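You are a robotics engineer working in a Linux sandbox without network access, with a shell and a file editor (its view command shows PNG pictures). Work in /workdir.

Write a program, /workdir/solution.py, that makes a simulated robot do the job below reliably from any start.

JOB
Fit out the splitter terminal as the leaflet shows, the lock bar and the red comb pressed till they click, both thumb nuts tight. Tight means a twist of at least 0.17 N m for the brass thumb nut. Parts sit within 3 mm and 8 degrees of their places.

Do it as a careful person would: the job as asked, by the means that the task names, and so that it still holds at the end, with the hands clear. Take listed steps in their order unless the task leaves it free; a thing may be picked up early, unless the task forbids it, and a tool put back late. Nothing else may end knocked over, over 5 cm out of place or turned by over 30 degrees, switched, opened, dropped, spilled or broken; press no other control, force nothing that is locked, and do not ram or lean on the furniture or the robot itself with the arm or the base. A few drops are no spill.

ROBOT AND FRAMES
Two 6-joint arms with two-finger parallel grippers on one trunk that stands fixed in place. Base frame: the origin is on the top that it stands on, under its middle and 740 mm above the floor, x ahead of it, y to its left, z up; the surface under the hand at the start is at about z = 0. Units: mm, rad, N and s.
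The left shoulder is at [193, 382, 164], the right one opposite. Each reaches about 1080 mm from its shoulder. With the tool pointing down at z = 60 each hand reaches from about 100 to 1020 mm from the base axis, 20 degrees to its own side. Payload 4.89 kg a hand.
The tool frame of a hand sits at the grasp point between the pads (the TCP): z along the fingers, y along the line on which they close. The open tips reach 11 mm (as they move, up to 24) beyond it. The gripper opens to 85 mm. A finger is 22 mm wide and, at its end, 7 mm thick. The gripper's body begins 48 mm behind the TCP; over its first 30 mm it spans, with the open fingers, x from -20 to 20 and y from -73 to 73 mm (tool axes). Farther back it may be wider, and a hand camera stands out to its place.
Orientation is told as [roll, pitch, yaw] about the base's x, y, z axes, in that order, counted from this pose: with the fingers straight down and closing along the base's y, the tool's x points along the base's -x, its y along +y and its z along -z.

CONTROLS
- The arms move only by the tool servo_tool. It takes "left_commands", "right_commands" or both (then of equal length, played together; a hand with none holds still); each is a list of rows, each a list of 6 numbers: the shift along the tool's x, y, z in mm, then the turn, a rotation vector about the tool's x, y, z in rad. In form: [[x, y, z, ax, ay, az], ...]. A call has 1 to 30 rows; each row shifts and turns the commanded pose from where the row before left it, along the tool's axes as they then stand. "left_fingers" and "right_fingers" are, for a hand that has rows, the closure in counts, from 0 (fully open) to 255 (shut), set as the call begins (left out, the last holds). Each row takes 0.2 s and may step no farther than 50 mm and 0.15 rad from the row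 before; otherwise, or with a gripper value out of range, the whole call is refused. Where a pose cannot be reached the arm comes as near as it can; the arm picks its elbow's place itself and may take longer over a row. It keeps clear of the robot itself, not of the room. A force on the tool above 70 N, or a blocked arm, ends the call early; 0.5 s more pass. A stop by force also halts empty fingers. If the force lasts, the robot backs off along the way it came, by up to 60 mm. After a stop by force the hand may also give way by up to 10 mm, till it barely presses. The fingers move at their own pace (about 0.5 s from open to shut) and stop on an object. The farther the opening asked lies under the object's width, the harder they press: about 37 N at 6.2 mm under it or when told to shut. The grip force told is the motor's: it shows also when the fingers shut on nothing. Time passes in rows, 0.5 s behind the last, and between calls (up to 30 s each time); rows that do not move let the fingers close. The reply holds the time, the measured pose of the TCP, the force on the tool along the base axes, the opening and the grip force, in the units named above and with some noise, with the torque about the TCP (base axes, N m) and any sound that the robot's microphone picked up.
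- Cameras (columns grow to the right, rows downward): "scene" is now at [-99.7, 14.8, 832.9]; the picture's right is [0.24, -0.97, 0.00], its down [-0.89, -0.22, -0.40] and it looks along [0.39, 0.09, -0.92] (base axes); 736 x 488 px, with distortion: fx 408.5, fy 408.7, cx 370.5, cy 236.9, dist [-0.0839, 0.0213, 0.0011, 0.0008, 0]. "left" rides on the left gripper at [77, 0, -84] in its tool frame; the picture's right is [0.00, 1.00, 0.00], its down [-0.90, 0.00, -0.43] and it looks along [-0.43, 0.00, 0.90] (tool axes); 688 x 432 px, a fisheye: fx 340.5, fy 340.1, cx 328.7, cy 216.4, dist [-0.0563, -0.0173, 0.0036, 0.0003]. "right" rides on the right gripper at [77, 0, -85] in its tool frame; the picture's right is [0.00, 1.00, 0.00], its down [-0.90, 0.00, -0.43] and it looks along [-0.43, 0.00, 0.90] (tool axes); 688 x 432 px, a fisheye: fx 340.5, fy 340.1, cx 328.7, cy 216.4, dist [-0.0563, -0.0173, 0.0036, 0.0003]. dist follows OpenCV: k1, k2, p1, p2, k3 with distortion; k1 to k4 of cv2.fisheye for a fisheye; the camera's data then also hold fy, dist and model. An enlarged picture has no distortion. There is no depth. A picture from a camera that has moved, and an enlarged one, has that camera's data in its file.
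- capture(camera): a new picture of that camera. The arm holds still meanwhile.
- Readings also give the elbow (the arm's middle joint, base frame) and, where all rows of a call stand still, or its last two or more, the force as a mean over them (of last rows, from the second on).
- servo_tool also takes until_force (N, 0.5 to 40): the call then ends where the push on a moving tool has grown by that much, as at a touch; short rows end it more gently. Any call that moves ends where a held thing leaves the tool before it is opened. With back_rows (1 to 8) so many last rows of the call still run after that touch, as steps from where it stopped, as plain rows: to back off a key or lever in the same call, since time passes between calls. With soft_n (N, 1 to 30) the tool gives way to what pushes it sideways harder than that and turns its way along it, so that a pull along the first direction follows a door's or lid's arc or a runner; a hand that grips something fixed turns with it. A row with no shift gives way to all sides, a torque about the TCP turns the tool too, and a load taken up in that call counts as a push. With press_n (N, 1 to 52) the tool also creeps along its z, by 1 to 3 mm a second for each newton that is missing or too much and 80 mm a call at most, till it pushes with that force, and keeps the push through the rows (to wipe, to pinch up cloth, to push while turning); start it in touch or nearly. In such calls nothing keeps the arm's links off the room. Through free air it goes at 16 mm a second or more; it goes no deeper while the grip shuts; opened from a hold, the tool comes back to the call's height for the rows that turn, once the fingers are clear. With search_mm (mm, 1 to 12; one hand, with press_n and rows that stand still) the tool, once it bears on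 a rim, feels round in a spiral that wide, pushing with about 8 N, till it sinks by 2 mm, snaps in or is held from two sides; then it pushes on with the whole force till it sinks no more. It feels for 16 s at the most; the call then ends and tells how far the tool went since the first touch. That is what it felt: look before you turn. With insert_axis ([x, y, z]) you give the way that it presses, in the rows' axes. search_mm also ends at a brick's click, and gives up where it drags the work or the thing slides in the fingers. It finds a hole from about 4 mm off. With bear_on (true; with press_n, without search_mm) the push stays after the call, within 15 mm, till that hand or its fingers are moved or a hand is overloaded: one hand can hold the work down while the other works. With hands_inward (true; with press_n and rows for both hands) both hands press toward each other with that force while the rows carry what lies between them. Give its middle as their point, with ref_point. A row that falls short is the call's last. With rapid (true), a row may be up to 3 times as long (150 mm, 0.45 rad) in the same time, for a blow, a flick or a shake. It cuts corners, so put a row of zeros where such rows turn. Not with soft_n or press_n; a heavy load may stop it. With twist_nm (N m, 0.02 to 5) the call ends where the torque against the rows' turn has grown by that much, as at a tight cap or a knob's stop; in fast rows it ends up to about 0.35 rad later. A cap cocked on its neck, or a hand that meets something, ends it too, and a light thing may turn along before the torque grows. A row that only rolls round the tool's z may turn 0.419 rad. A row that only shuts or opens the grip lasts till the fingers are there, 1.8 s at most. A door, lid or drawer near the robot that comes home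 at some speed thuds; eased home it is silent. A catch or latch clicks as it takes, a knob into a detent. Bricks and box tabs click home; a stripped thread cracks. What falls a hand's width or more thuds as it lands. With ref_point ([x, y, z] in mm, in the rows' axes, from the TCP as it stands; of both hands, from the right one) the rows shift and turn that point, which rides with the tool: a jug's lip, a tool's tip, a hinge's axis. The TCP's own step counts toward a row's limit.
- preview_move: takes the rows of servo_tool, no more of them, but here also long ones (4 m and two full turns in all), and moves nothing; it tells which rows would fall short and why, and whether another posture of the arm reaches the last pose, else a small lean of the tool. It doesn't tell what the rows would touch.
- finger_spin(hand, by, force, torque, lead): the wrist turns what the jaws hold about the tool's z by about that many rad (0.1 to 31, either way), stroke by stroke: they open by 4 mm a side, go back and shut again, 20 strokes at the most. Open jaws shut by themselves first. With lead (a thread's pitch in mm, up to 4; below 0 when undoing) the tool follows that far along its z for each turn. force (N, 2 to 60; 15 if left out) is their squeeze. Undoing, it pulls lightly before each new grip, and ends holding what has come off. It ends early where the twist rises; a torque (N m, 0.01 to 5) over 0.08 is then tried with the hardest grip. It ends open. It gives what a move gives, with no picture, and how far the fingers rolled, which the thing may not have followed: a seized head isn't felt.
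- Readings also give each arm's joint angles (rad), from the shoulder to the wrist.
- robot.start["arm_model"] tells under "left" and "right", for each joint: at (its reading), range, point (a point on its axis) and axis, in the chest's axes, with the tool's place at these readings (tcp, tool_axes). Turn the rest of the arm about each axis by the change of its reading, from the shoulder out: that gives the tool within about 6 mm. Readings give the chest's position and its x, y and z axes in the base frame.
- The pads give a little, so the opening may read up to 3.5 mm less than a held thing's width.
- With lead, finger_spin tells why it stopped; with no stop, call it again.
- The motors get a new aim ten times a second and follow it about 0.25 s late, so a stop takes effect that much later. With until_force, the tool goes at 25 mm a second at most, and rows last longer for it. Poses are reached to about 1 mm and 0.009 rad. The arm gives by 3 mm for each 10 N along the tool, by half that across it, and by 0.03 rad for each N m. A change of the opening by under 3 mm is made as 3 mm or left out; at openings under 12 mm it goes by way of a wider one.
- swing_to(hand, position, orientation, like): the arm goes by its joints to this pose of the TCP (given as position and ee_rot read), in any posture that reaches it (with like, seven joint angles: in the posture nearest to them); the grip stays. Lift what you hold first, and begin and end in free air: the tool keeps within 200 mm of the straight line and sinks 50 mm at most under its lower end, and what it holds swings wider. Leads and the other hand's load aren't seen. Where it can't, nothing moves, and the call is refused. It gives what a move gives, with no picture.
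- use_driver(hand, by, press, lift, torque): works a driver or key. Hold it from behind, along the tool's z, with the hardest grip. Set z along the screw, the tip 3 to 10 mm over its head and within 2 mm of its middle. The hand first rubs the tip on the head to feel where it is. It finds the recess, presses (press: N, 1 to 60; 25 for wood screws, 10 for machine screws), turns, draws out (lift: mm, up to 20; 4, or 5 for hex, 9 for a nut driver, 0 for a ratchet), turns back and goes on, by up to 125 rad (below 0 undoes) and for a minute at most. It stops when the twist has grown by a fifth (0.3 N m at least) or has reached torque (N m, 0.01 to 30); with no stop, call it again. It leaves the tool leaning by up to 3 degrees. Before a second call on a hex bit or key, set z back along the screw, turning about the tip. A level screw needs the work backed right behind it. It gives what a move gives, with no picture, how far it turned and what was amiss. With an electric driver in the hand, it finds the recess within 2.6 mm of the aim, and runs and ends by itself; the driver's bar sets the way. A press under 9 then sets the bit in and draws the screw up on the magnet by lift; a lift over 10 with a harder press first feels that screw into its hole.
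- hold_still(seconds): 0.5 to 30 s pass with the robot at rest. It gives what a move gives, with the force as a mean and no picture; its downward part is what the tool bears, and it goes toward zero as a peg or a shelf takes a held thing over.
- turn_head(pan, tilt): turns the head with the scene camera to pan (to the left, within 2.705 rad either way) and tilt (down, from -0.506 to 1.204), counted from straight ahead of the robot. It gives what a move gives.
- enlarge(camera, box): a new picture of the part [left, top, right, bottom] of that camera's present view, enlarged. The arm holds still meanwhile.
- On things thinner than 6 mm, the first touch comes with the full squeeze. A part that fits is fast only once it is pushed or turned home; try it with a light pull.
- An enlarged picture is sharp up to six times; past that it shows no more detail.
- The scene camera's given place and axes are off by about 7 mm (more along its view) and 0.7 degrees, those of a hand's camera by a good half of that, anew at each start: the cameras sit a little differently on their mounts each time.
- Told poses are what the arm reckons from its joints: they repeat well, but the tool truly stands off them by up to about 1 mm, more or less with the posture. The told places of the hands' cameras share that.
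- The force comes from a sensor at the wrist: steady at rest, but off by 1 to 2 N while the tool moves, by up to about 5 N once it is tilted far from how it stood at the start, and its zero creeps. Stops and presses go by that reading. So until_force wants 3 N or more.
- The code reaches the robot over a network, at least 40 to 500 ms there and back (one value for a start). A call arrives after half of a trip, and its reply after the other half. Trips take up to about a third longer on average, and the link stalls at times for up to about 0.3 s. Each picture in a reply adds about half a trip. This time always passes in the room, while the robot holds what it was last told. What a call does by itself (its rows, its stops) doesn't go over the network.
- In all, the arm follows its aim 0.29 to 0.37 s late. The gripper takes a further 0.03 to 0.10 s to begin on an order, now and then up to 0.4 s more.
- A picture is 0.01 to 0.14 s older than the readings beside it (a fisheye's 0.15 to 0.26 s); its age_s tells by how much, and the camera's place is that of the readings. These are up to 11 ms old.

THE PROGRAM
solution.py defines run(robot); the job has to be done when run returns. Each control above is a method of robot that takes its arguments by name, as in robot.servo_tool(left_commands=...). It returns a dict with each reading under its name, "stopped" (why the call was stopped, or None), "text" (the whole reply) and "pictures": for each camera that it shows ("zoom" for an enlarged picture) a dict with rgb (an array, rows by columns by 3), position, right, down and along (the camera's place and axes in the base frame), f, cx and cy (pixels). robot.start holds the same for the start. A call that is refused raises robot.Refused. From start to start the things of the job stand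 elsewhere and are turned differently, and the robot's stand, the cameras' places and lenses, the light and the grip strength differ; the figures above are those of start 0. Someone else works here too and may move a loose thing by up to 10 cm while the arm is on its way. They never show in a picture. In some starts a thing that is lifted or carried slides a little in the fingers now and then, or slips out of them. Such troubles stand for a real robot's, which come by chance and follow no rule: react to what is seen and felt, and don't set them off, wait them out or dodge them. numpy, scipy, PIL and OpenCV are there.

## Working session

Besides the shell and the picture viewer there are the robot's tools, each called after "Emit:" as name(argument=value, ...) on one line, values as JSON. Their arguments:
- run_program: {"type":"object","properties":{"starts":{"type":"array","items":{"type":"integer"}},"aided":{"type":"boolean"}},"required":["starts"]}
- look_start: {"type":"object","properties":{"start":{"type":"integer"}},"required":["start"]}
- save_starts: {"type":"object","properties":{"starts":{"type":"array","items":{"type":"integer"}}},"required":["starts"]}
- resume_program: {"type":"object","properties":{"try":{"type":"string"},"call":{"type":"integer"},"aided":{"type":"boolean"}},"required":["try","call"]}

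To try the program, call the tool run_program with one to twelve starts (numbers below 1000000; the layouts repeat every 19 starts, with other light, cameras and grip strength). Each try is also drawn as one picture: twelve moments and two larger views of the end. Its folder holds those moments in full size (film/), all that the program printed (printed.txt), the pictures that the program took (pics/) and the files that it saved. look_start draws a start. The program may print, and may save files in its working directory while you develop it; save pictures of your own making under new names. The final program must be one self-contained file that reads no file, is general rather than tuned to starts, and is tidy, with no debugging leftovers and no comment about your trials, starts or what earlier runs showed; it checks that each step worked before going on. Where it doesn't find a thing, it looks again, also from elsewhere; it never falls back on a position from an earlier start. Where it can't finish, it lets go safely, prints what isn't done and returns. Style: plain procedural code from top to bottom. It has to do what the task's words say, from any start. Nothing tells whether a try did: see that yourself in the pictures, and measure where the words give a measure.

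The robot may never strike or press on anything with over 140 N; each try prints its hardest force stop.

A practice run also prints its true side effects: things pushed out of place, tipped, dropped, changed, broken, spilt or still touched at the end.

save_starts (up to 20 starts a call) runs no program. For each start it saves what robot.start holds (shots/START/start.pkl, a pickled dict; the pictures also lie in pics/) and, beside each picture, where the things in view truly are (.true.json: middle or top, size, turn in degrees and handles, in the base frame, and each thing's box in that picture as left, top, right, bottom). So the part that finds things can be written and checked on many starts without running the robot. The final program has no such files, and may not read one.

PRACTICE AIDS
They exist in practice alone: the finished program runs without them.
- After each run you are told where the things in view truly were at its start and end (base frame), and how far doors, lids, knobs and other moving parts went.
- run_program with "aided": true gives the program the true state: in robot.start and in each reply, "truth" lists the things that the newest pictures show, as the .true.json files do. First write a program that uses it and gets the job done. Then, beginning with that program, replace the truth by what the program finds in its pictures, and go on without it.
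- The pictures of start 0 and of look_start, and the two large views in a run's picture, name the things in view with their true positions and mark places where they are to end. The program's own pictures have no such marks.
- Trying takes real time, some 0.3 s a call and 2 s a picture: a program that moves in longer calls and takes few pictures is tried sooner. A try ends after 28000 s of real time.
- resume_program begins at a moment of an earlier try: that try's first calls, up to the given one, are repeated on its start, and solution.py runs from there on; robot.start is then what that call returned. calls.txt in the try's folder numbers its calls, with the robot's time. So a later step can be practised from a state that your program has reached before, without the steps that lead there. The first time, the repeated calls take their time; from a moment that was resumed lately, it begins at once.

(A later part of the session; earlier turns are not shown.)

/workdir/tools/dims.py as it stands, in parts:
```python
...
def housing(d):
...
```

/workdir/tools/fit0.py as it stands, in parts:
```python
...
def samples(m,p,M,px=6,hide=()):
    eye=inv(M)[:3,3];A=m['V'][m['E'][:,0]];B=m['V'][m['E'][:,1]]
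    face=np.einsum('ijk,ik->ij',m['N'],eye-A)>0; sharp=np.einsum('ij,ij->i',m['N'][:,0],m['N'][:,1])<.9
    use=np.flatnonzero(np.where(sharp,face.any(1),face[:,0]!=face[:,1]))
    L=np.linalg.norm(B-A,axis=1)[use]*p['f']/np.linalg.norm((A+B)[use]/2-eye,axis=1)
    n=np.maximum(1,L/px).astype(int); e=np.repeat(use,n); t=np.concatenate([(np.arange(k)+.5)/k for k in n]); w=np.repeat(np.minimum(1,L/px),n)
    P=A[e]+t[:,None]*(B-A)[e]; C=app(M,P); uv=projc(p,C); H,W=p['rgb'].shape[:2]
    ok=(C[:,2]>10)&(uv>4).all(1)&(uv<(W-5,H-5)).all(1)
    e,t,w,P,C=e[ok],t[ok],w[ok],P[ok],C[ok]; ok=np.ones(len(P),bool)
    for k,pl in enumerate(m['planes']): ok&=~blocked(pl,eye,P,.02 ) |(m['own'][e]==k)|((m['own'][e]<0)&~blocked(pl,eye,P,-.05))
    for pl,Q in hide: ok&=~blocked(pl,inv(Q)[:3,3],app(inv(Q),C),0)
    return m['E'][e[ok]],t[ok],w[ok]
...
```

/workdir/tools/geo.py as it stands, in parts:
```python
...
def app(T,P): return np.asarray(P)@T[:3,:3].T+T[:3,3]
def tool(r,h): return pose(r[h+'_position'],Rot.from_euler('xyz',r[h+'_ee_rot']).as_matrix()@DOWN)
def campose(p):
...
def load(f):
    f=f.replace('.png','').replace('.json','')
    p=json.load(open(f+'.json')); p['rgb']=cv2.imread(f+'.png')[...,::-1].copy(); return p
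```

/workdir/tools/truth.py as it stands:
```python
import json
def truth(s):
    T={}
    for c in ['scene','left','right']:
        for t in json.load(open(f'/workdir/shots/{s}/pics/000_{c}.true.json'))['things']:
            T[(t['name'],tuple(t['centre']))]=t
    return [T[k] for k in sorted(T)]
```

View /workdir/v/a.png

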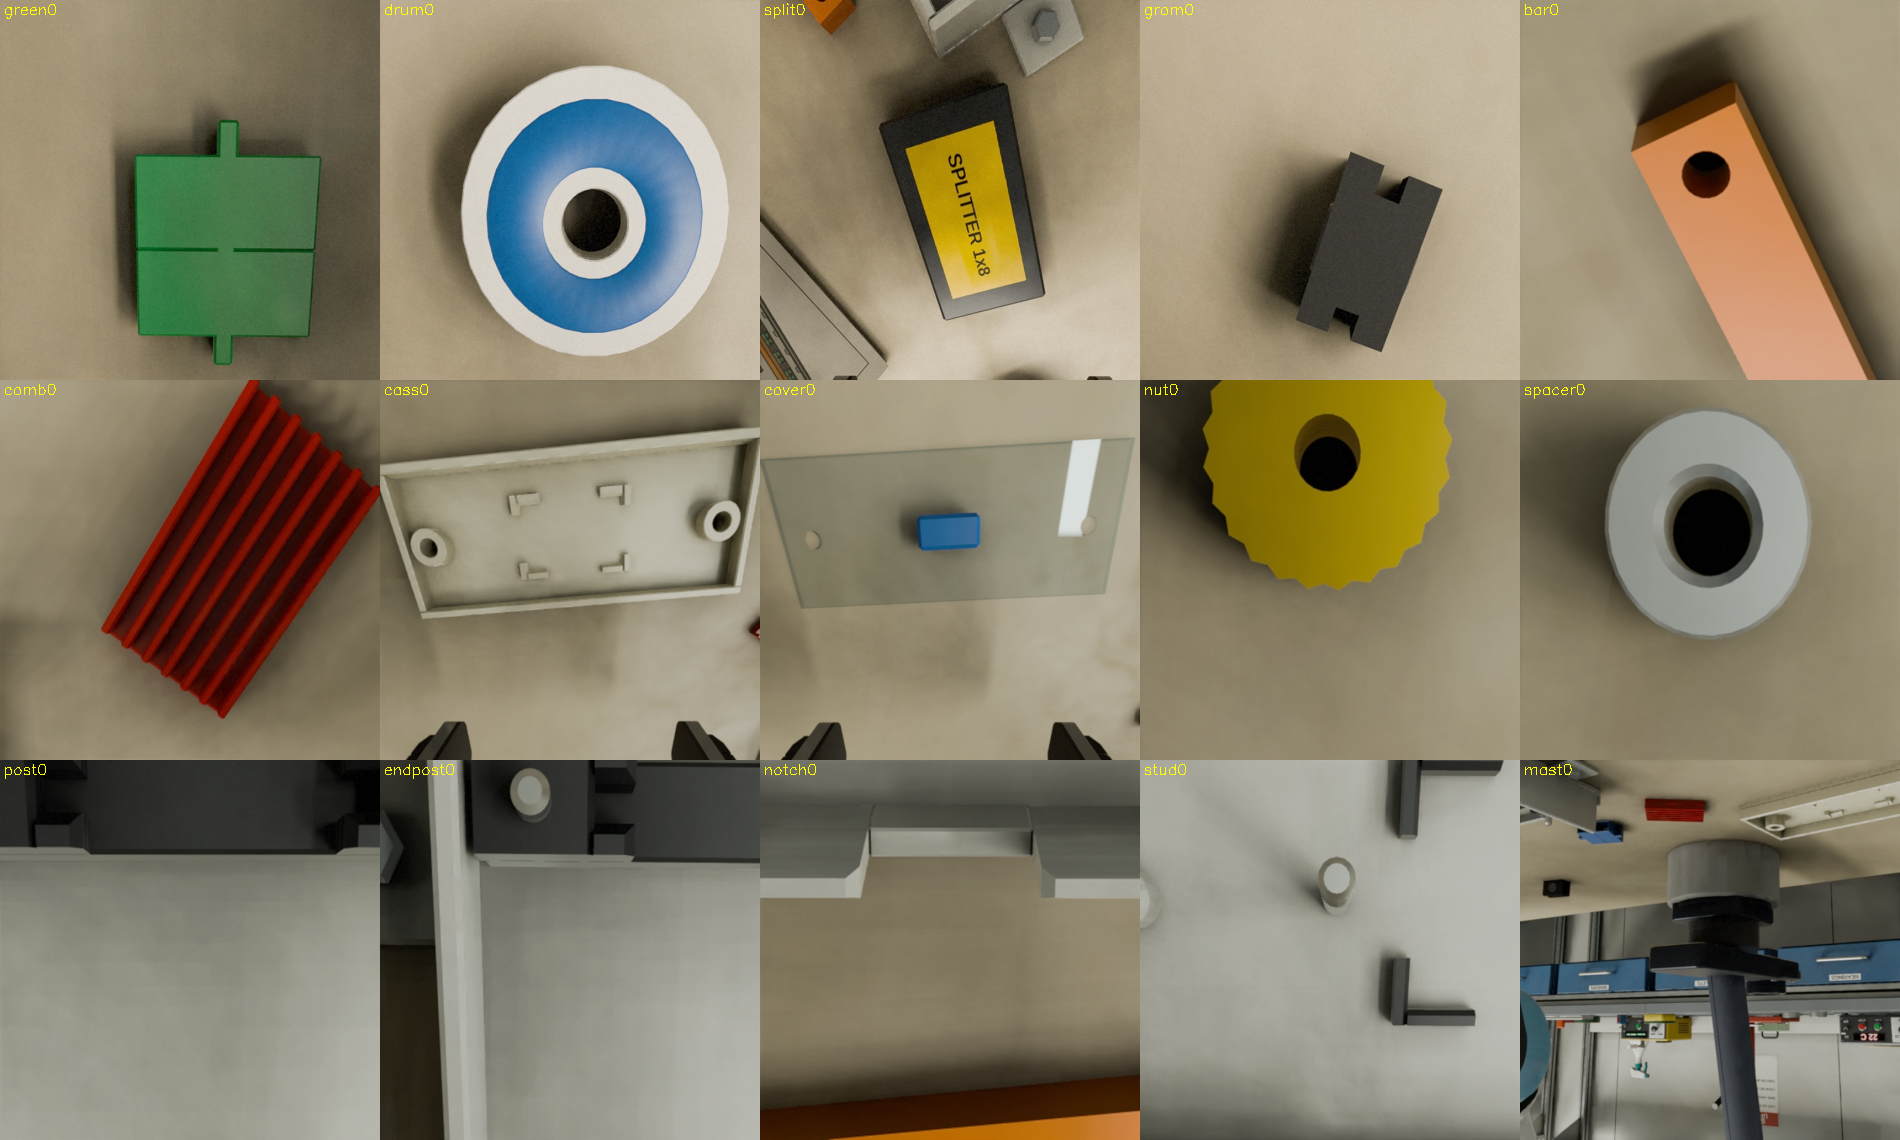

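```bash
cd /workdir; cat > src/a_base.py <<'E'
"""Fit out the splitter terminal: find the parts, seat them in the leaflet's order, check each."""
import itertools
from types import SimpleNamespace

import cv2
import numpy as np
from scipy.spatial import ConvexHull
from scipy.spatial.transform import Rotation

# All that is known at the moment: the robot, its last reply, the bench and the parts.
now = SimpleNamespace()


# ---------------------------------------------------------------- poses (4 x 4, mm and rad)

def pose(shift=(0, 0, 0), turn=(0, 0, 0)):
    T = np.eye(4)
    T[:3, :3] = cv2.Rodrigues(np.array(turn, float))[0]
    T[:3, 3] = shift
    return T


def flat(x=0, y=0, z=0, yaw=0):
    return pose((x, y, z), (0, 0, yaw))


def twist(six):
    return pose(six[:3], six[3:])


def six_of(T):
    return np.r_[T[:3, 3], Rotation.from_matrix(T[:3, :3]).as_rotvec()]


def inv(T):
    return np.linalg.inv(T)


def carry(T, points):
    return np.asarray(points, float) @ T[:3, :3].T + T[:3, 3]


def yaw_of(T):
    return np.arctan2(T[1, 0], T[0, 0])


def apart(A, B):
    """Distance between two poses, seen from above."""
    return np.hypot(*(A[:2, 3] - B[:2, 3]))


def unit(v):
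    return v / np.maximum(np.linalg.norm(v, axis=-1, keepdims=True), 1e-9)


DOWN = pose(turn=(0, np.pi, 0))

E
cat > src/b_models.py <<'E'

# ---------------------------------------------------------------- shapes of the things

def rect(x0, x1, y0, y1, z):
    return [(x0, y0, z), (x1, y0, z), (x1, y1, z), (x0, y1, z)]


def ring(x, y, r, z, corners=32):
    return [(x + r * np.cos(a), y + r * np.sin(a), z)
            for a in np.arange(corners) * 2 * np.pi / corners]


def box(x0, x1, y0, y1, z0, z1):
    return rect(x0, x1, y0, y1, z0) + rect(x0, x1, y0, y1, z1)


def rod(x, y, r, z0, z1):
    return ring(x, y, r, z0) + ring(x, y, r, z1)


def both(solids):
    return solids + [np.array(s) * (1, -1, 1) for s in solids]


def four(solids):
    return both(solids + [np.array(s) * (-1, 1, 1) for s in solids])


def shape(solids, marks=()):
    """Edges of convex solids and of flat outlines drawn on them, with the faces at each edge."""
    ends, faces, owner, hulls = [], [], [], []
    for k, solid in enumerate(solids):
        hull = ConvexHull(solid)
        hulls.append(np.unique(hull.equations.round(6), axis=0))
        for f, (corners, neighbours) in enumerate(zip(hull.simplices, hull.neighbors)):
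            for c, g in enumerate(neighbours):
                a, b = hull.equations[f, :3], hull.equations[g, :3]
                if g > f and a @ b < 0.9999:
                    ends.append(hull.points[np.delete(corners, c)])
                    faces.append((a, b))
                    owner.append(k)
    for mark in marks:
        for a, b in zip(mark, np.roll(mark, 1, axis=0)):
            ends.append((a, b))
            faces.append(((0, 0, 1), (0, 0, 0)))
            owner.append(-1)
    return SimpleNamespace(ends=np.array(ends, float), faces=np.array(faces, float),
                           owner=np.array(owner), hulls=hulls)


def housing_shape():
    """Origin on the bench between the two studs, x toward the back wall, y to the left."""
    solids = both([
        rod(0, 58, 2.95, 3, 51) + ring(0, 58, 2, 51.9),                              # stud
        rod(0, 105, 6, 3, 11.8) + ring(0, 105, 4, 14.8),                             # peg
        rod(-83, 129.1, 2, 22.5, 29.8) + ring(-83, 129.1, 1.2, 31.3),                # pin
        box(-112, 65, 137.3, 139.5, 3, 29),                                          # side wall
        box(62, 65, 53.5, 137.3, 3, 27) + rect(62.45, 64.55, 54.65, 137.3, 29),      # back wall
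        box(62, 65, 36.5, 53.5, 3, 12.8)])                                           # notch
    solids += four([
        box(23.55, 26.95, 24.1, 40.5, 3, 7) + rect(24.6, 26.95, 24.1, 40.5, 8.8),    # brackets
        box(12.1, 26.95, 40.5, 43.9, 3, 7) + rect(12.1, 26.95, 41.55, 43.9, 8.8)])
    solids += [box(62, 65, -36.5, 36.5, 3, 27) + rect(62.45, 64.55, -35.35, 35.35, 29),
               box(-115.1, -112.1, -137.3, 137.3, 3, 8.6),                           # front wall
               box(-87.95, -78.05, -135.2, 135.2, 3, 12.1)]                          # port rail
    solids += both([box(-87.95, -78.05, 123.5, 135.2, 12.1, 22.5)])
    solids += [box(-87.95, -78.05, y - 2.5, y + 2.5, 12.1, 22.5) for y in (-84, -42, 0, 42, 84)]
    for port in (21, 63, 105):
        jaws = four([box(1.9, 4.95, 13.3, 18.5, 12.1, 20.6) + rect(3, 4.95, 14.45, 18.5, 22.5)])
        solids += both([jaw + np.array((-83, port, 0)) for jaw in jaws])
    return shape(solids)


HOUSING = housing_shape()
LEAFLET_LEAN = 0.38
LEAFLET = shape([carry(pose(turn=(0, LEAFLET_LEAN, 0)), box(0, 2, -210, 210, 0, 297))])
E
cat > src/c_vision.py <<'E'

# ---------------------------------------------------------------- fitting shapes to pictures

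def as_view(picture, camera):
    """A picture with the pose of its camera, as told, and the camera's name."""
    u, _, vt = np.linalg.svd(np.array([picture[k] for k in ("right", "down", "along")], float).T)
    told = pose(picture["position"])
    told[:3, :3] = u @ vt
    return dict(picture, told=told, eye=told @ now.mount[camera], camera=camera, screens=[])


def pixels(view, points):
    """Where points of the camera's frame show in the picture."""
    x, y, z = np.moveaxis(points, -1, 0)
    k = view.get("dist")
    if view.get("model") == "fisheye":
        r = np.hypot(x, y) + 1e-9
        t = np.minimum(np.arctan2(r, z), 1.5)
        s = t * np.polyval([*k[::-1], 1], t * t) / r
        x, y = x * s, y * s
    else:
        x, y = x / np.maximum(z, 1e-3), y / np.maximum(z, 1e-3)
        if view.get("model") == "radial":
            r2 = x * x + y * y
            s = np.polyval([k[4], k[1], k[0], 1], r2)
            x, y = (x * s + 2 * k[2] * x * y + k[3] * (r2 + 2 * x * x),
                    y * s + 2 * k[3] * x * y + k[2] * (r2 + 2 * y * y))
    return np.stack([view["f"] * x + view["cx"], view.get("fy", view["f"]) * y + view["cy"]], -1)


def shown(view, T, points):
    return pixels(view, carry(inv(view["eye"]) @ T, points))


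def framed(view, uv):
    rows, columns = view["rgb"].shape[:2]
    return ((uv > 4) & (uv < (columns - 5, rows - 5))).all(-1)


def sample(image, uv):
    uv = np.asarray(uv, np.float32)
    return cv2.remap(image, uv[..., 0], uv[..., 1], cv2.INTER_LINEAR, borderMode=cv2.BORDER_REPLICATE)


def smoothed(view, sigma):
    if ("smooth", sigma) not in view:
        root = np.sqrt(view["rgb"].astype(np.float32) + 4)
        view["smooth", sigma] = cv2.GaussianBlur(root, (0, 0), sigma)
    return view["smooth", sigma]


def behind(hull, eye, points, skin):
    """Which points a convex solid, grown by skin, hides from the eye."""
    rate = (points - eye) @ hull[:, :3].T
    t = (skin - hull[:, :3] @ eye - hull[:, 3]) / np.where(np.abs(rate) < 1e-9, 1e-9, rate)
    return np.where(rate < 0, t, 0).max(1, initial=0) < np.where(rate >= 0, t, 1).min(1, initial=1)


def screened(view, points):
    """Which points (base frame) lie behind the things known to stand before the camera."""
    hidden = np.zeros(len(points), bool)
    for model, T in view["screens"]:
        eye, local = carry(inv(T), view["eye"][:3, 3]), carry(inv(T), points)
        for hull in model.hulls:
            hidden |= behind(hull, eye, local, 0.3)
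    return hidden


def outline(model, view, T, spacing):
    """Points on the model's visible edges, with the edges' directions and the points' weights."""
    eye = carry(inv(T), view["eye"][:3, 3])
    a, b = model.ends[:, 0], model.ends[:, 1]
    facing = np.einsum("ijk,ik->ij", model.faces, eye - a) > 0
    sharp = (model.faces[:, 0] * model.faces[:, 1]).sum(1) < 0.9
    edges = np.flatnonzero(np.where(sharp, facing.any(1), facing[:, 0] != facing[:, 1]))
    across = np.linalg.norm(np.cross(b - a, unit(eye - a)), axis=1)
    length = (across * view["f"] / np.linalg.norm(eye - a, axis=1) / spacing)[edges]
    count = np.clip(length, 1, 200).astype(int)
    edge, weight = np.repeat(edges, count), np.repeat(np.minimum(length, 1), count)
    share = (np.arange(count.sum()) - np.repeat(count.cumsum() - count, count) + 0.5)
    points = a[edge] + (share / np.repeat(count, count))[:, None] * (b - a)[edge]
    keep = np.flatnonzero(framed(view, shown(view, T, points)))
    keep = keep[~screened(view, carry(T, points[keep]))]
    for k, hull in enumerate(model.hulls):
        owner = model.owner[edge[keep]]
        skin = np.where(owner < 0, -0.05, 0.02)[:, None]
        keep = keep[~behind(hull, eye, points[keep], skin) | (owner == k)]
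    return points[keep], unit(b - a)[edge[keep]], weight[keep]


def normals(view, T, points, ways):
    uv = shown(view, T, points)
    return uv, unit(shown(view, T, points + 0.05 * ways) - uv)[:, ::-1] * (1, -1)


def edge_matches(model, view, T, reach, spacing=6):
    """For each point of the outline, the picture's edge next to it, within about reach pixels."""
    points, ways, weight = outline(model, view, T, spacing)
    if len(points) < 8:
        return None
    uv, normal = normals(view, T, points, ways)
    sigma = 0.8 if reach < 4 else 1.3 if reach < 12 else 2.5
    step = 0.6 * sigma
    offsets = np.arange(-int(reach / step) - 2, int(reach / step) + 3) * step
    line = uv[:, None] + offsets[:, None] * normal[:, None]
    along = (normal[:, ::-1] * (1, -1))[:, None]
    profile = sum(sample(smoothed(view, sigma), line + s * along) for s in (-2, 0, 2)) / 3
    slope = np.linalg.norm(profile[:, 2:] - profile[:, :-2], axis=2)
    before, here, after, offsets = slope[:, :-2], slope[:, 1:-1], slope[:, 2:], offsets[2:-2]
    peaks = np.where((here >= before) & (here > after), here, 0)
    best = np.arange(len(uv)), (peaks * np.exp(-(offsets / reach) ** 2)).argmax(1)
    bend = np.minimum(before - 2 * here + after, -1e-6)
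    off = offsets[best[1]] + step * np.clip(0.5 * (before - after) / bend, -0.5, 0.5)[best]
    return SimpleNamespace(points=points, normal=normal, uv=uv + off[:, None] * normal, off=off,
                           weight=weight * np.clip((peaks[best] - 0.15) / 0.8, 0, 1), total=weight.sum())


def adjust(model, views, place, sigma, reaches, spacing=6):
    """Least squares on edges. place(view, x) gives the model's pose in that view's camera frame
    for the unknowns x, which are expected within about sigma of zero."""
    sigma = np.array(sigma, float)
    x = np.zeros(len(sigma))
    for reach in reaches:
        rows = []
        for view in views:
            found = edge_matches(model, view, view["eye"] @ place(view, x), reach, spacing)
            if found:
                error = np.array([
                    ((pixels(view, carry(place(view, x + d), found.points)) - found.uv) * found.normal).sum(1)
                    for d in np.vstack([0 * sigma, np.diag(sigma) * 0.01])])
                rows.append(((error[1:] - error[0]).T * 100, error[0], found.weight))
        if not rows:
            break
        J, error, weight = map(np.concatenate, zip(*rows))
        change = np.zeros(len(x))
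        for width in (0.7, 0.42, 0.28, 0.21):
            w = weight / (1 + ((error + J @ change) / (width * reach)) ** 2) ** 2 / (0.7 * reach) ** 2
            change = -np.linalg.solve(J.T @ (J * w[:, None]) + np.eye(len(x)), J.T @ (w * error) + x / sigma)
        x = x + change * sigma
    return x


def agreement(model, view, T, within=1.2):
    """The share of the model's visible edges that the picture confirms."""
    found = edge_matches(model, view, T, 2.5 * within)
    return found.weight[np.abs(found.off) < within].sum() / found.total if found else 0


def fit(model, view, T, sigma, reaches=(5, 3.5, 2.5, 2)):
    x = adjust(model, [view], lambda v, x: inv(v["eye"]) @ T @ twist(x), sigma, reaches)
    return T @ twist(x)


def search(model, view, T, radius, step, turns):
    """The best of a grid of shifts (mm) and turns in the model's own plane."""
    grain = max(1.0, round(0.5 * step * view["f"] / np.linalg.norm(T[:3, 3] - view["eye"][:3, 3]), 1))
    slopes = [cv2.Sobel(smoothed(view, grain), -1, 1 - k, k) * grain / 8 for k in (0, 1)]
    line = np.arange(-radius, radius + 0.01, step)
    shifts = np.array([(x, y, 0) for x in line for y in line])
    best, top = T, 0
    for turn in turns:
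        turned = T @ flat(yaw=turn)
        points, ways, weight = outline(model, view, turned, 4 * grain)
        if len(points) < 8:
            continue
        normal = normals(view, turned, points, ways)[1]
        uv = shown(view, turned, points + shifts[:, None])
        slope = sum(sample(slopes[k], uv) * normal[:, k, None] for k in (0, 1))
        score = np.minimum(np.linalg.norm(slope, axis=2), 0.8) @ weight / weight.sum()
        if score.max() > top:
            best, top = turned @ pose(shifts[score.argmax()]), score.max()
    return best
E
cat > tools/dev.py <<'E'
import sys,glob,pickle,json,time,os
def src(*names):
    g={}
    for f in sorted(glob.glob('/workdir/src/*.py')):
        if not names or os.path.basename(f)[0] in names[0]: exec(compile(open(f).read(),f,'exec'),g)
    return g
import numpy as np,cv2
np.set_printoptions(precision=2,suppress=True,linewidth=170)
def loadpic(f):
    f=f.replace('.png','').replace('.json','')
    p=json.load(open(f+'.json')); p['rgb']=cv2.imread(f+'.png')[...,::-1].copy(); return p
def canvas(view,g=.6,sc=1):
    im=(255*(view['rgb'][...,::-1]/255.)**g).astype(np.uint8); return cv2.resize(im,None,fx=sc,fy=sc,interpolation=cv2.INTER_CUBIC)
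def paint(G,im,model,view,T,sc=1,within=1.2):
    o=G['edge_matches'](model,view,T,2.5*within,4)
    if not o: return im
    for (u,v),d,w in zip(o.uv-o.off[:,None]*o.normal,o.off,o.weight): cv2.circle(im,(int(((u+.5)*sc-.5)*16),int(((v+.5)*sc-.5)*16)),12,(0,255,0) if abs(d)<within and w>.1 else (0,0,255),-1,cv2.LINE_AA,4)
    return im
def sheet(ims,cols,name,size=None):
    if size: ims=[cv2.resize(i,(size,int(size*i.shape[0]/i.shape[1])),interpolation=cv2.INTER_AREA) for i in ims]
    h=max(i.shape[0] for i in ims);w=max(i.shape[1] for i in ims);M=np.zeros((h*((len(ims)+cols-1)//cols),w*cols,3),np.uint8)
    for k,i in enumerate(ims): M[h*(k//cols):h*(k//cols)+i.shape[0],w*(k%cols):w*(k%cols)+i.shape[1]]=i
    cv2.imwrite(name,M)
def label(im,t,at=(3,14),c=(0,255,255)): cv2.putText(im,str(t),(int(at[0]),int(at[1])),0,.45,c,1,cv2.LINE_AA); return im
E
cat > /tmp/t1.py <<'E'
import sys;sys.path.insert(0,'tools')
from dev import *
G=src('abc');globals().update(G)
now.mount={c:np.eye(4) for c in('left','right','scene')}
from truth import truth
ims=[];st={}
for s in list(range(21))+[37,38]:
    S=pickle.load(open(f'shots/{s}/start.pkl','rb'));v=as_view(S['pictures']['scene'],'scene')
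    X,Y=np.meshgrid(np.arange(700,-50,-2.),np.arange(700,-700,-2.),indexing='ij')
    uv=shown(v,np.eye(4),np.stack([X,Y,0*X+10],-1));o=sample(cv2.GaussianBlur(v['rgb'].astype(np.float32),(0,0),.8),uv)
    L=np.log(o+8); mid=(abs(X-250)<200)&(abs(Y)<400); t=np.median(L[mid],0); d=L-t
    print(s,np.exp(t)-8,end=' ')
    u=d[...,0]-d[...,1];w=d[...,2]-d[...,1]
    if s in(0,1,2,5,11,14): ims.append(np.clip(np.stack([128+400*w,128+100*d.mean(2),128+400*u],-1),0,255).astype(np.uint8))
sheet(ims,2,'v/a.png')
E
python /tmp/t1.py
```

```text
0 [120.   106.91  79.69] 1 [122.31 113.54  88.92] 2 [143.93 130.91 110.27] 3 [140.39 134.43 115.6 ] 4 [115.17 109.98  95.02] 5 [103.66  96.56  77.92] 6 [106.88  99.66  83.5 ] 7 [128.36 123.93 102.42] 8 [87.76 84.71 73.01] 9 [122.04 117.96  98.98] 10 [112.3  104.86  82.59] 11 [141.54 122.5   96.38] 12 [114.82 104.24  82.67] 13 [121.97 115.75  94.19] 14 [143.78 128.17 101.05] 15 [131.58 113.87  85.59] 16 [90.47 83.59 71.34] 17 [134.06 125.05 106.46] 18 [99.91 95.07 76.67] 19 [100.66  88.36  65.43] 20 [145.55 134.64 109.51] 37 [142.7  130.61 107.77] 38 [108.7   98.05  76.18] 
```

View /workdir/v/a.png

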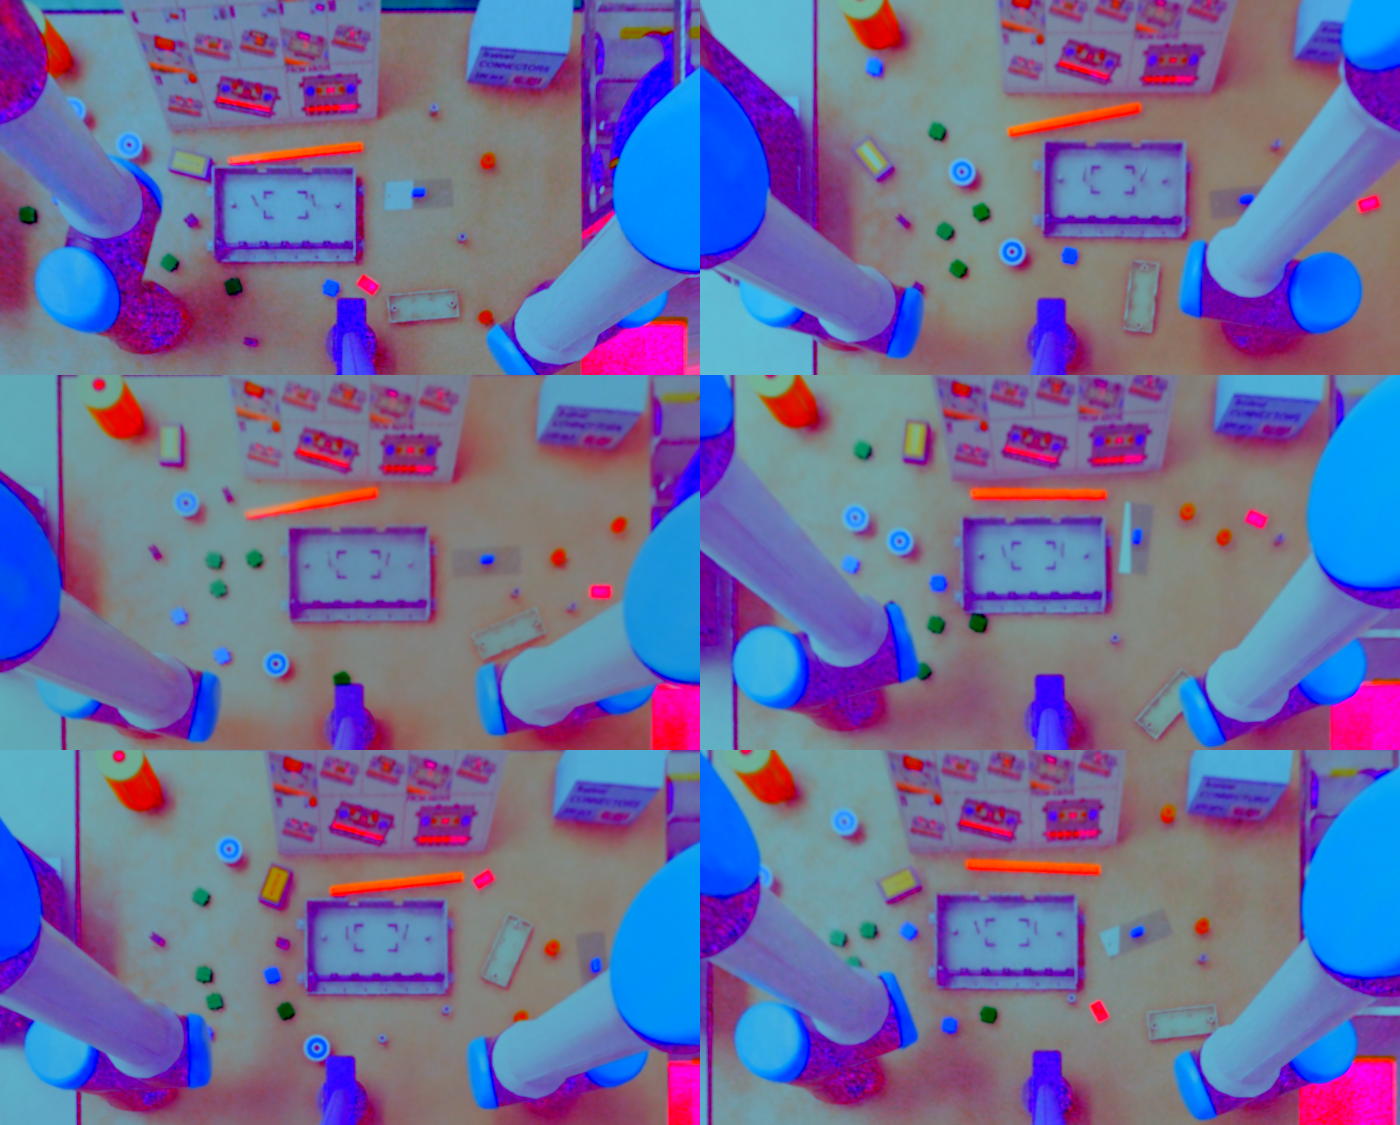

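```bash
cd /workdir; cat > src/d_find.py <<'E'

# ---------------------------------------------------------------- finding things

def top_view(view, area, z, grain):
    """The picture laid on a level plane: its points, their log colour and which of them show."""
    x, y = np.meshgrid(np.arange(*area[:2], grain), np.arange(*area[2:], grain))
    points = np.stack([x, y, 0 * x + z], -1)
    uv = shown(view, np.eye(4), points)
    return points, np.log(sample(smoothed(view, 0.8), uv) ** 2 + 4), framed(view, uv)


def spots(paint, points, half, turns, least):
    """Places (x, y, yaw) where a rectangle of paint stands out from its surroundings, best first."""
    grain = points[0, 1, 0] - points[0, 0, 0]
    band = max(1.5 * grain, 0.3 * min(half))
    n = int((np.hypot(*half) + band) / grain) + 1
    x, y = np.mgrid[-n:n + 1, -n:n + 1][::-1] * grain
    scores = []
    for a in turns:
        out = np.maximum(np.abs(x * np.cos(a) + y * np.sin(a)) - half[0],
                         np.abs(y * np.cos(a) - x * np.sin(a)) - half[1])
        inside, around = out <= 0, (out > 0) & (out < band)
        scores.append(cv2.filter2D(paint.astype(np.float32), -1, inside / inside.sum() - around / around.sum()))
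    best, turn = np.max(scores, 0), np.argmax(scores, 0)
    width = 2 * int(min(half) / grain) + 3
    peaks = np.argwhere((best >= cv2.dilate(best, np.ones((width, width)))) & (best > least))
    peaks = sorted(map(tuple, peaks), key=lambda at: -best[at])
    return [(*points[at][:2], turns[turn[at]]) for at in peaks]


def find_housing(view):
    """The housing's pose from a picture of the whole bench, and how well it agrees."""
    points, colour, seen = top_view(view, (0, 700, -550, 550), 10, 6.0)
    blueness = colour[..., 2] - colour[..., 0]
    grey = np.clip((blueness - np.percentile(blueness[seen], 30)) / 0.2, 0, 1) * seen
    best = (None, 0)
    for x, y, yaw in spots(grey, points, (90, 140), np.radians(np.arange(-90, 90, 5)), 0.15)[:4]:
        for turn in (0, np.pi):
            T = search(HOUSING, view, flat(x, y, 0, yaw + turn) @ flat(25), 18, 3, (-0.05, 0, 0.05))
            T = fit(HOUSING, view, T, (5, 5, 4, 0.005, 0.005, 0.03))
            best = max(best, (T, agreement(HOUSING, view, T)), key=lambda found: found[1])
    return best


def find_leaflet(view, housing):
    """The middle of the foot of the leaflet, which stands behind the housing."""
    T = search(LEAFLET, view, housing @ flat(170), 84, 4, np.radians(np.arange(-10, 11, 2)))
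    T = fit(LEAFLET, view, T, (5, 5, 1, 0.005, 0.02, 0.03))
    return T, agreement(LEAFLET, view, T)
E
cat > /tmp/t1.py <<'E'
import sys;sys.path.insert(0,'tools')
from dev import *
G=src('abcd');globals().update(G)
now.mount={c:np.eye(4) for c in('left','right','scene')}
ims=[];st={}
for s in list(range(21))+[37,38]:
    S=pickle.load(open(f'shots/{s}/start.pkl','rb'));v=as_view(S['pictures']['scene'],'scene')
    t=time.time();H,a=find_housing(v);L,b=find_leaflet(v,H);st[s]=(H,L)
    k=np.array([1,1,1,57.3,57.3,57.3])
    print(s,six_of(H)*k,'%.2f'%a,six_of(inv(H)@L)*k,'%.2f'%b,'%.1fs'%(time.time()-t))
    ims.append(label(paint(G,paint(G,canvas(v),HOUSING,v,H),LEAFLET,v,L)[:300,180:560].copy(),s))
sheet(ims[:20],5,'v/a.png');pickle.dump(st,open('meas/HL.pk','wb'))
E
python /tmp/t1.py
```

```text
0 [293.59 130.08  -1.     0.     0.02   0.13] 0.79 [189.51  26.59   0.    -0.03   0.15   2.6 ] 0.55 2.3s
1 [ 344.27 -125.41   -2.01    0.01    0.02   -0.46] 0.72 [186.49   7.95   0.13  -0.03   0.47   4.29] 0.51 1.9s
2 [325.23 -16.57  -2.53  -0.01   0.04   0.44] 0.80 [195.18  21.53  -0.03  -0.07  -0.05  -2.23] 0.58 2.0s
3 [322.76 -76.65  -1.67  -0.     0.05  -0.1 ] 0.75 [175.97 -16.98   0.12  -0.02   0.35   0.37] 0.52 1.9s
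4 [348.8  -20.91   2.17   0.    -0.03  -0.21] 0.71 [213.49  -8.78  -0.03  -0.01   0.03   0.16] 0.69 2.0s
5 [341.95  33.51  -0.29  -0.     0.     0.44] 0.77 [185.04 -40.87  -0.04  -0.01   0.11   0.32] 0.61 2.0s
6 [325.83  24.35  -1.68  -0.     0.03   0.17] 0.71 [191.14   1.63   0.08  -0.01   0.28  -1.64] 0.56 2.1s
7 [345.34 -16.89   1.76  -0.01  -0.04   0.22] 0.72 [204.3  -24.8   -0.11   0.    -0.44   0.1 ] 0.73 2.3s
8 [338.13 -74.98   0.19  -0.     0.03  -0.55] 0.77 [196.78 -46.83   0.01  -0.02   0.05  -1.71] 0.60 2.3s
9 [ 338.07 -115.35    0.25    0.      0.03    0.06] 0.78 [186.25  15.95  -0.04  -0.05  -0.01  -0.37] 0.63 2.3s
10 [ 351.59 -110.6     1.99   -0.02   -0.03    0.09] 0.71 [198.91  32.04  -0.17   0.02  -0.74   2.02] 0.68 2.4s
11 [328.69 -51.42  -2.63   0.01   0.07  -0.01] 0.71 [196.19 -11.19  -0.08  -0.01  -0.15   0.45] 0.67 2.4s
12 [ 335.81 -130.24    0.37   -0.01    0.05    0.04] 0.74 [197.4   -0.65  -0.04  -0.01   0.12   0.34] 0.69 2.3s
13 [ 338.74 -126.47   -3.19    0.      0.05    0.08] 0.71 [191.15 -32.03  -0.14  -0.01  -0.35  -1.79] 0.52 2.4s
14 [338.88  86.5   -2.22  -0.02   0.04  -0.01] 0.76 [193.52  -7.7   -0.03  -0.05  -0.04   1.4 ] 0.67 2.3s
15 [318.25 -68.63  -2.33   0.     0.05  -0.19] 0.67 [191.37 -17.87  -0.09   0.01  -0.02  -0.02] 0.67 2.1s
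16 [ 345.39 -117.91    0.17   -0.02    0.01    0.29] 0.70 [203.79   5.77  -0.12   0.07  -0.34   0.14] 0.55 2.2s
17 [337.51 -30.04   1.81  -0.02  -0.01  -0.17] 0.73 [198.98 -24.06  -0.07  -0.05   0.18  -1.  ] 0.65 2.2s
18 [ 337.59 -112.11   -0.7     0.01    0.03   -0.57] 0.78 [167.83 -19.5    0.12   0.01   0.36  -0.01] 0.56 2.0s
19 [265.06 127.98  -0.71  -0.01   0.01   0.34] 0.68 [180.61  30.3   -0.04   0.01  -0.04  -0.07] 0.48 2.1s
20 [ 327.86 -118.68    0.43   -0.01   -0.01    0.11] 0.77 [211.49   3.22  -0.2    0.05  -0.58   1.09] 0.65 1.8s
37 [ 332.58 -113.62   -3.98    0.01    0.06    0.6 ] 0.71 [166.02 -28.42  -0.02  -0.02  -0.25   0.74] 0.54 2.1s
38 [277.62 133.24   0.23   0.     0.01  -0.04] 0.80 [195.19  27.19  -0.08  -0.01  -0.29   2.63] 0.68 1.9s
```

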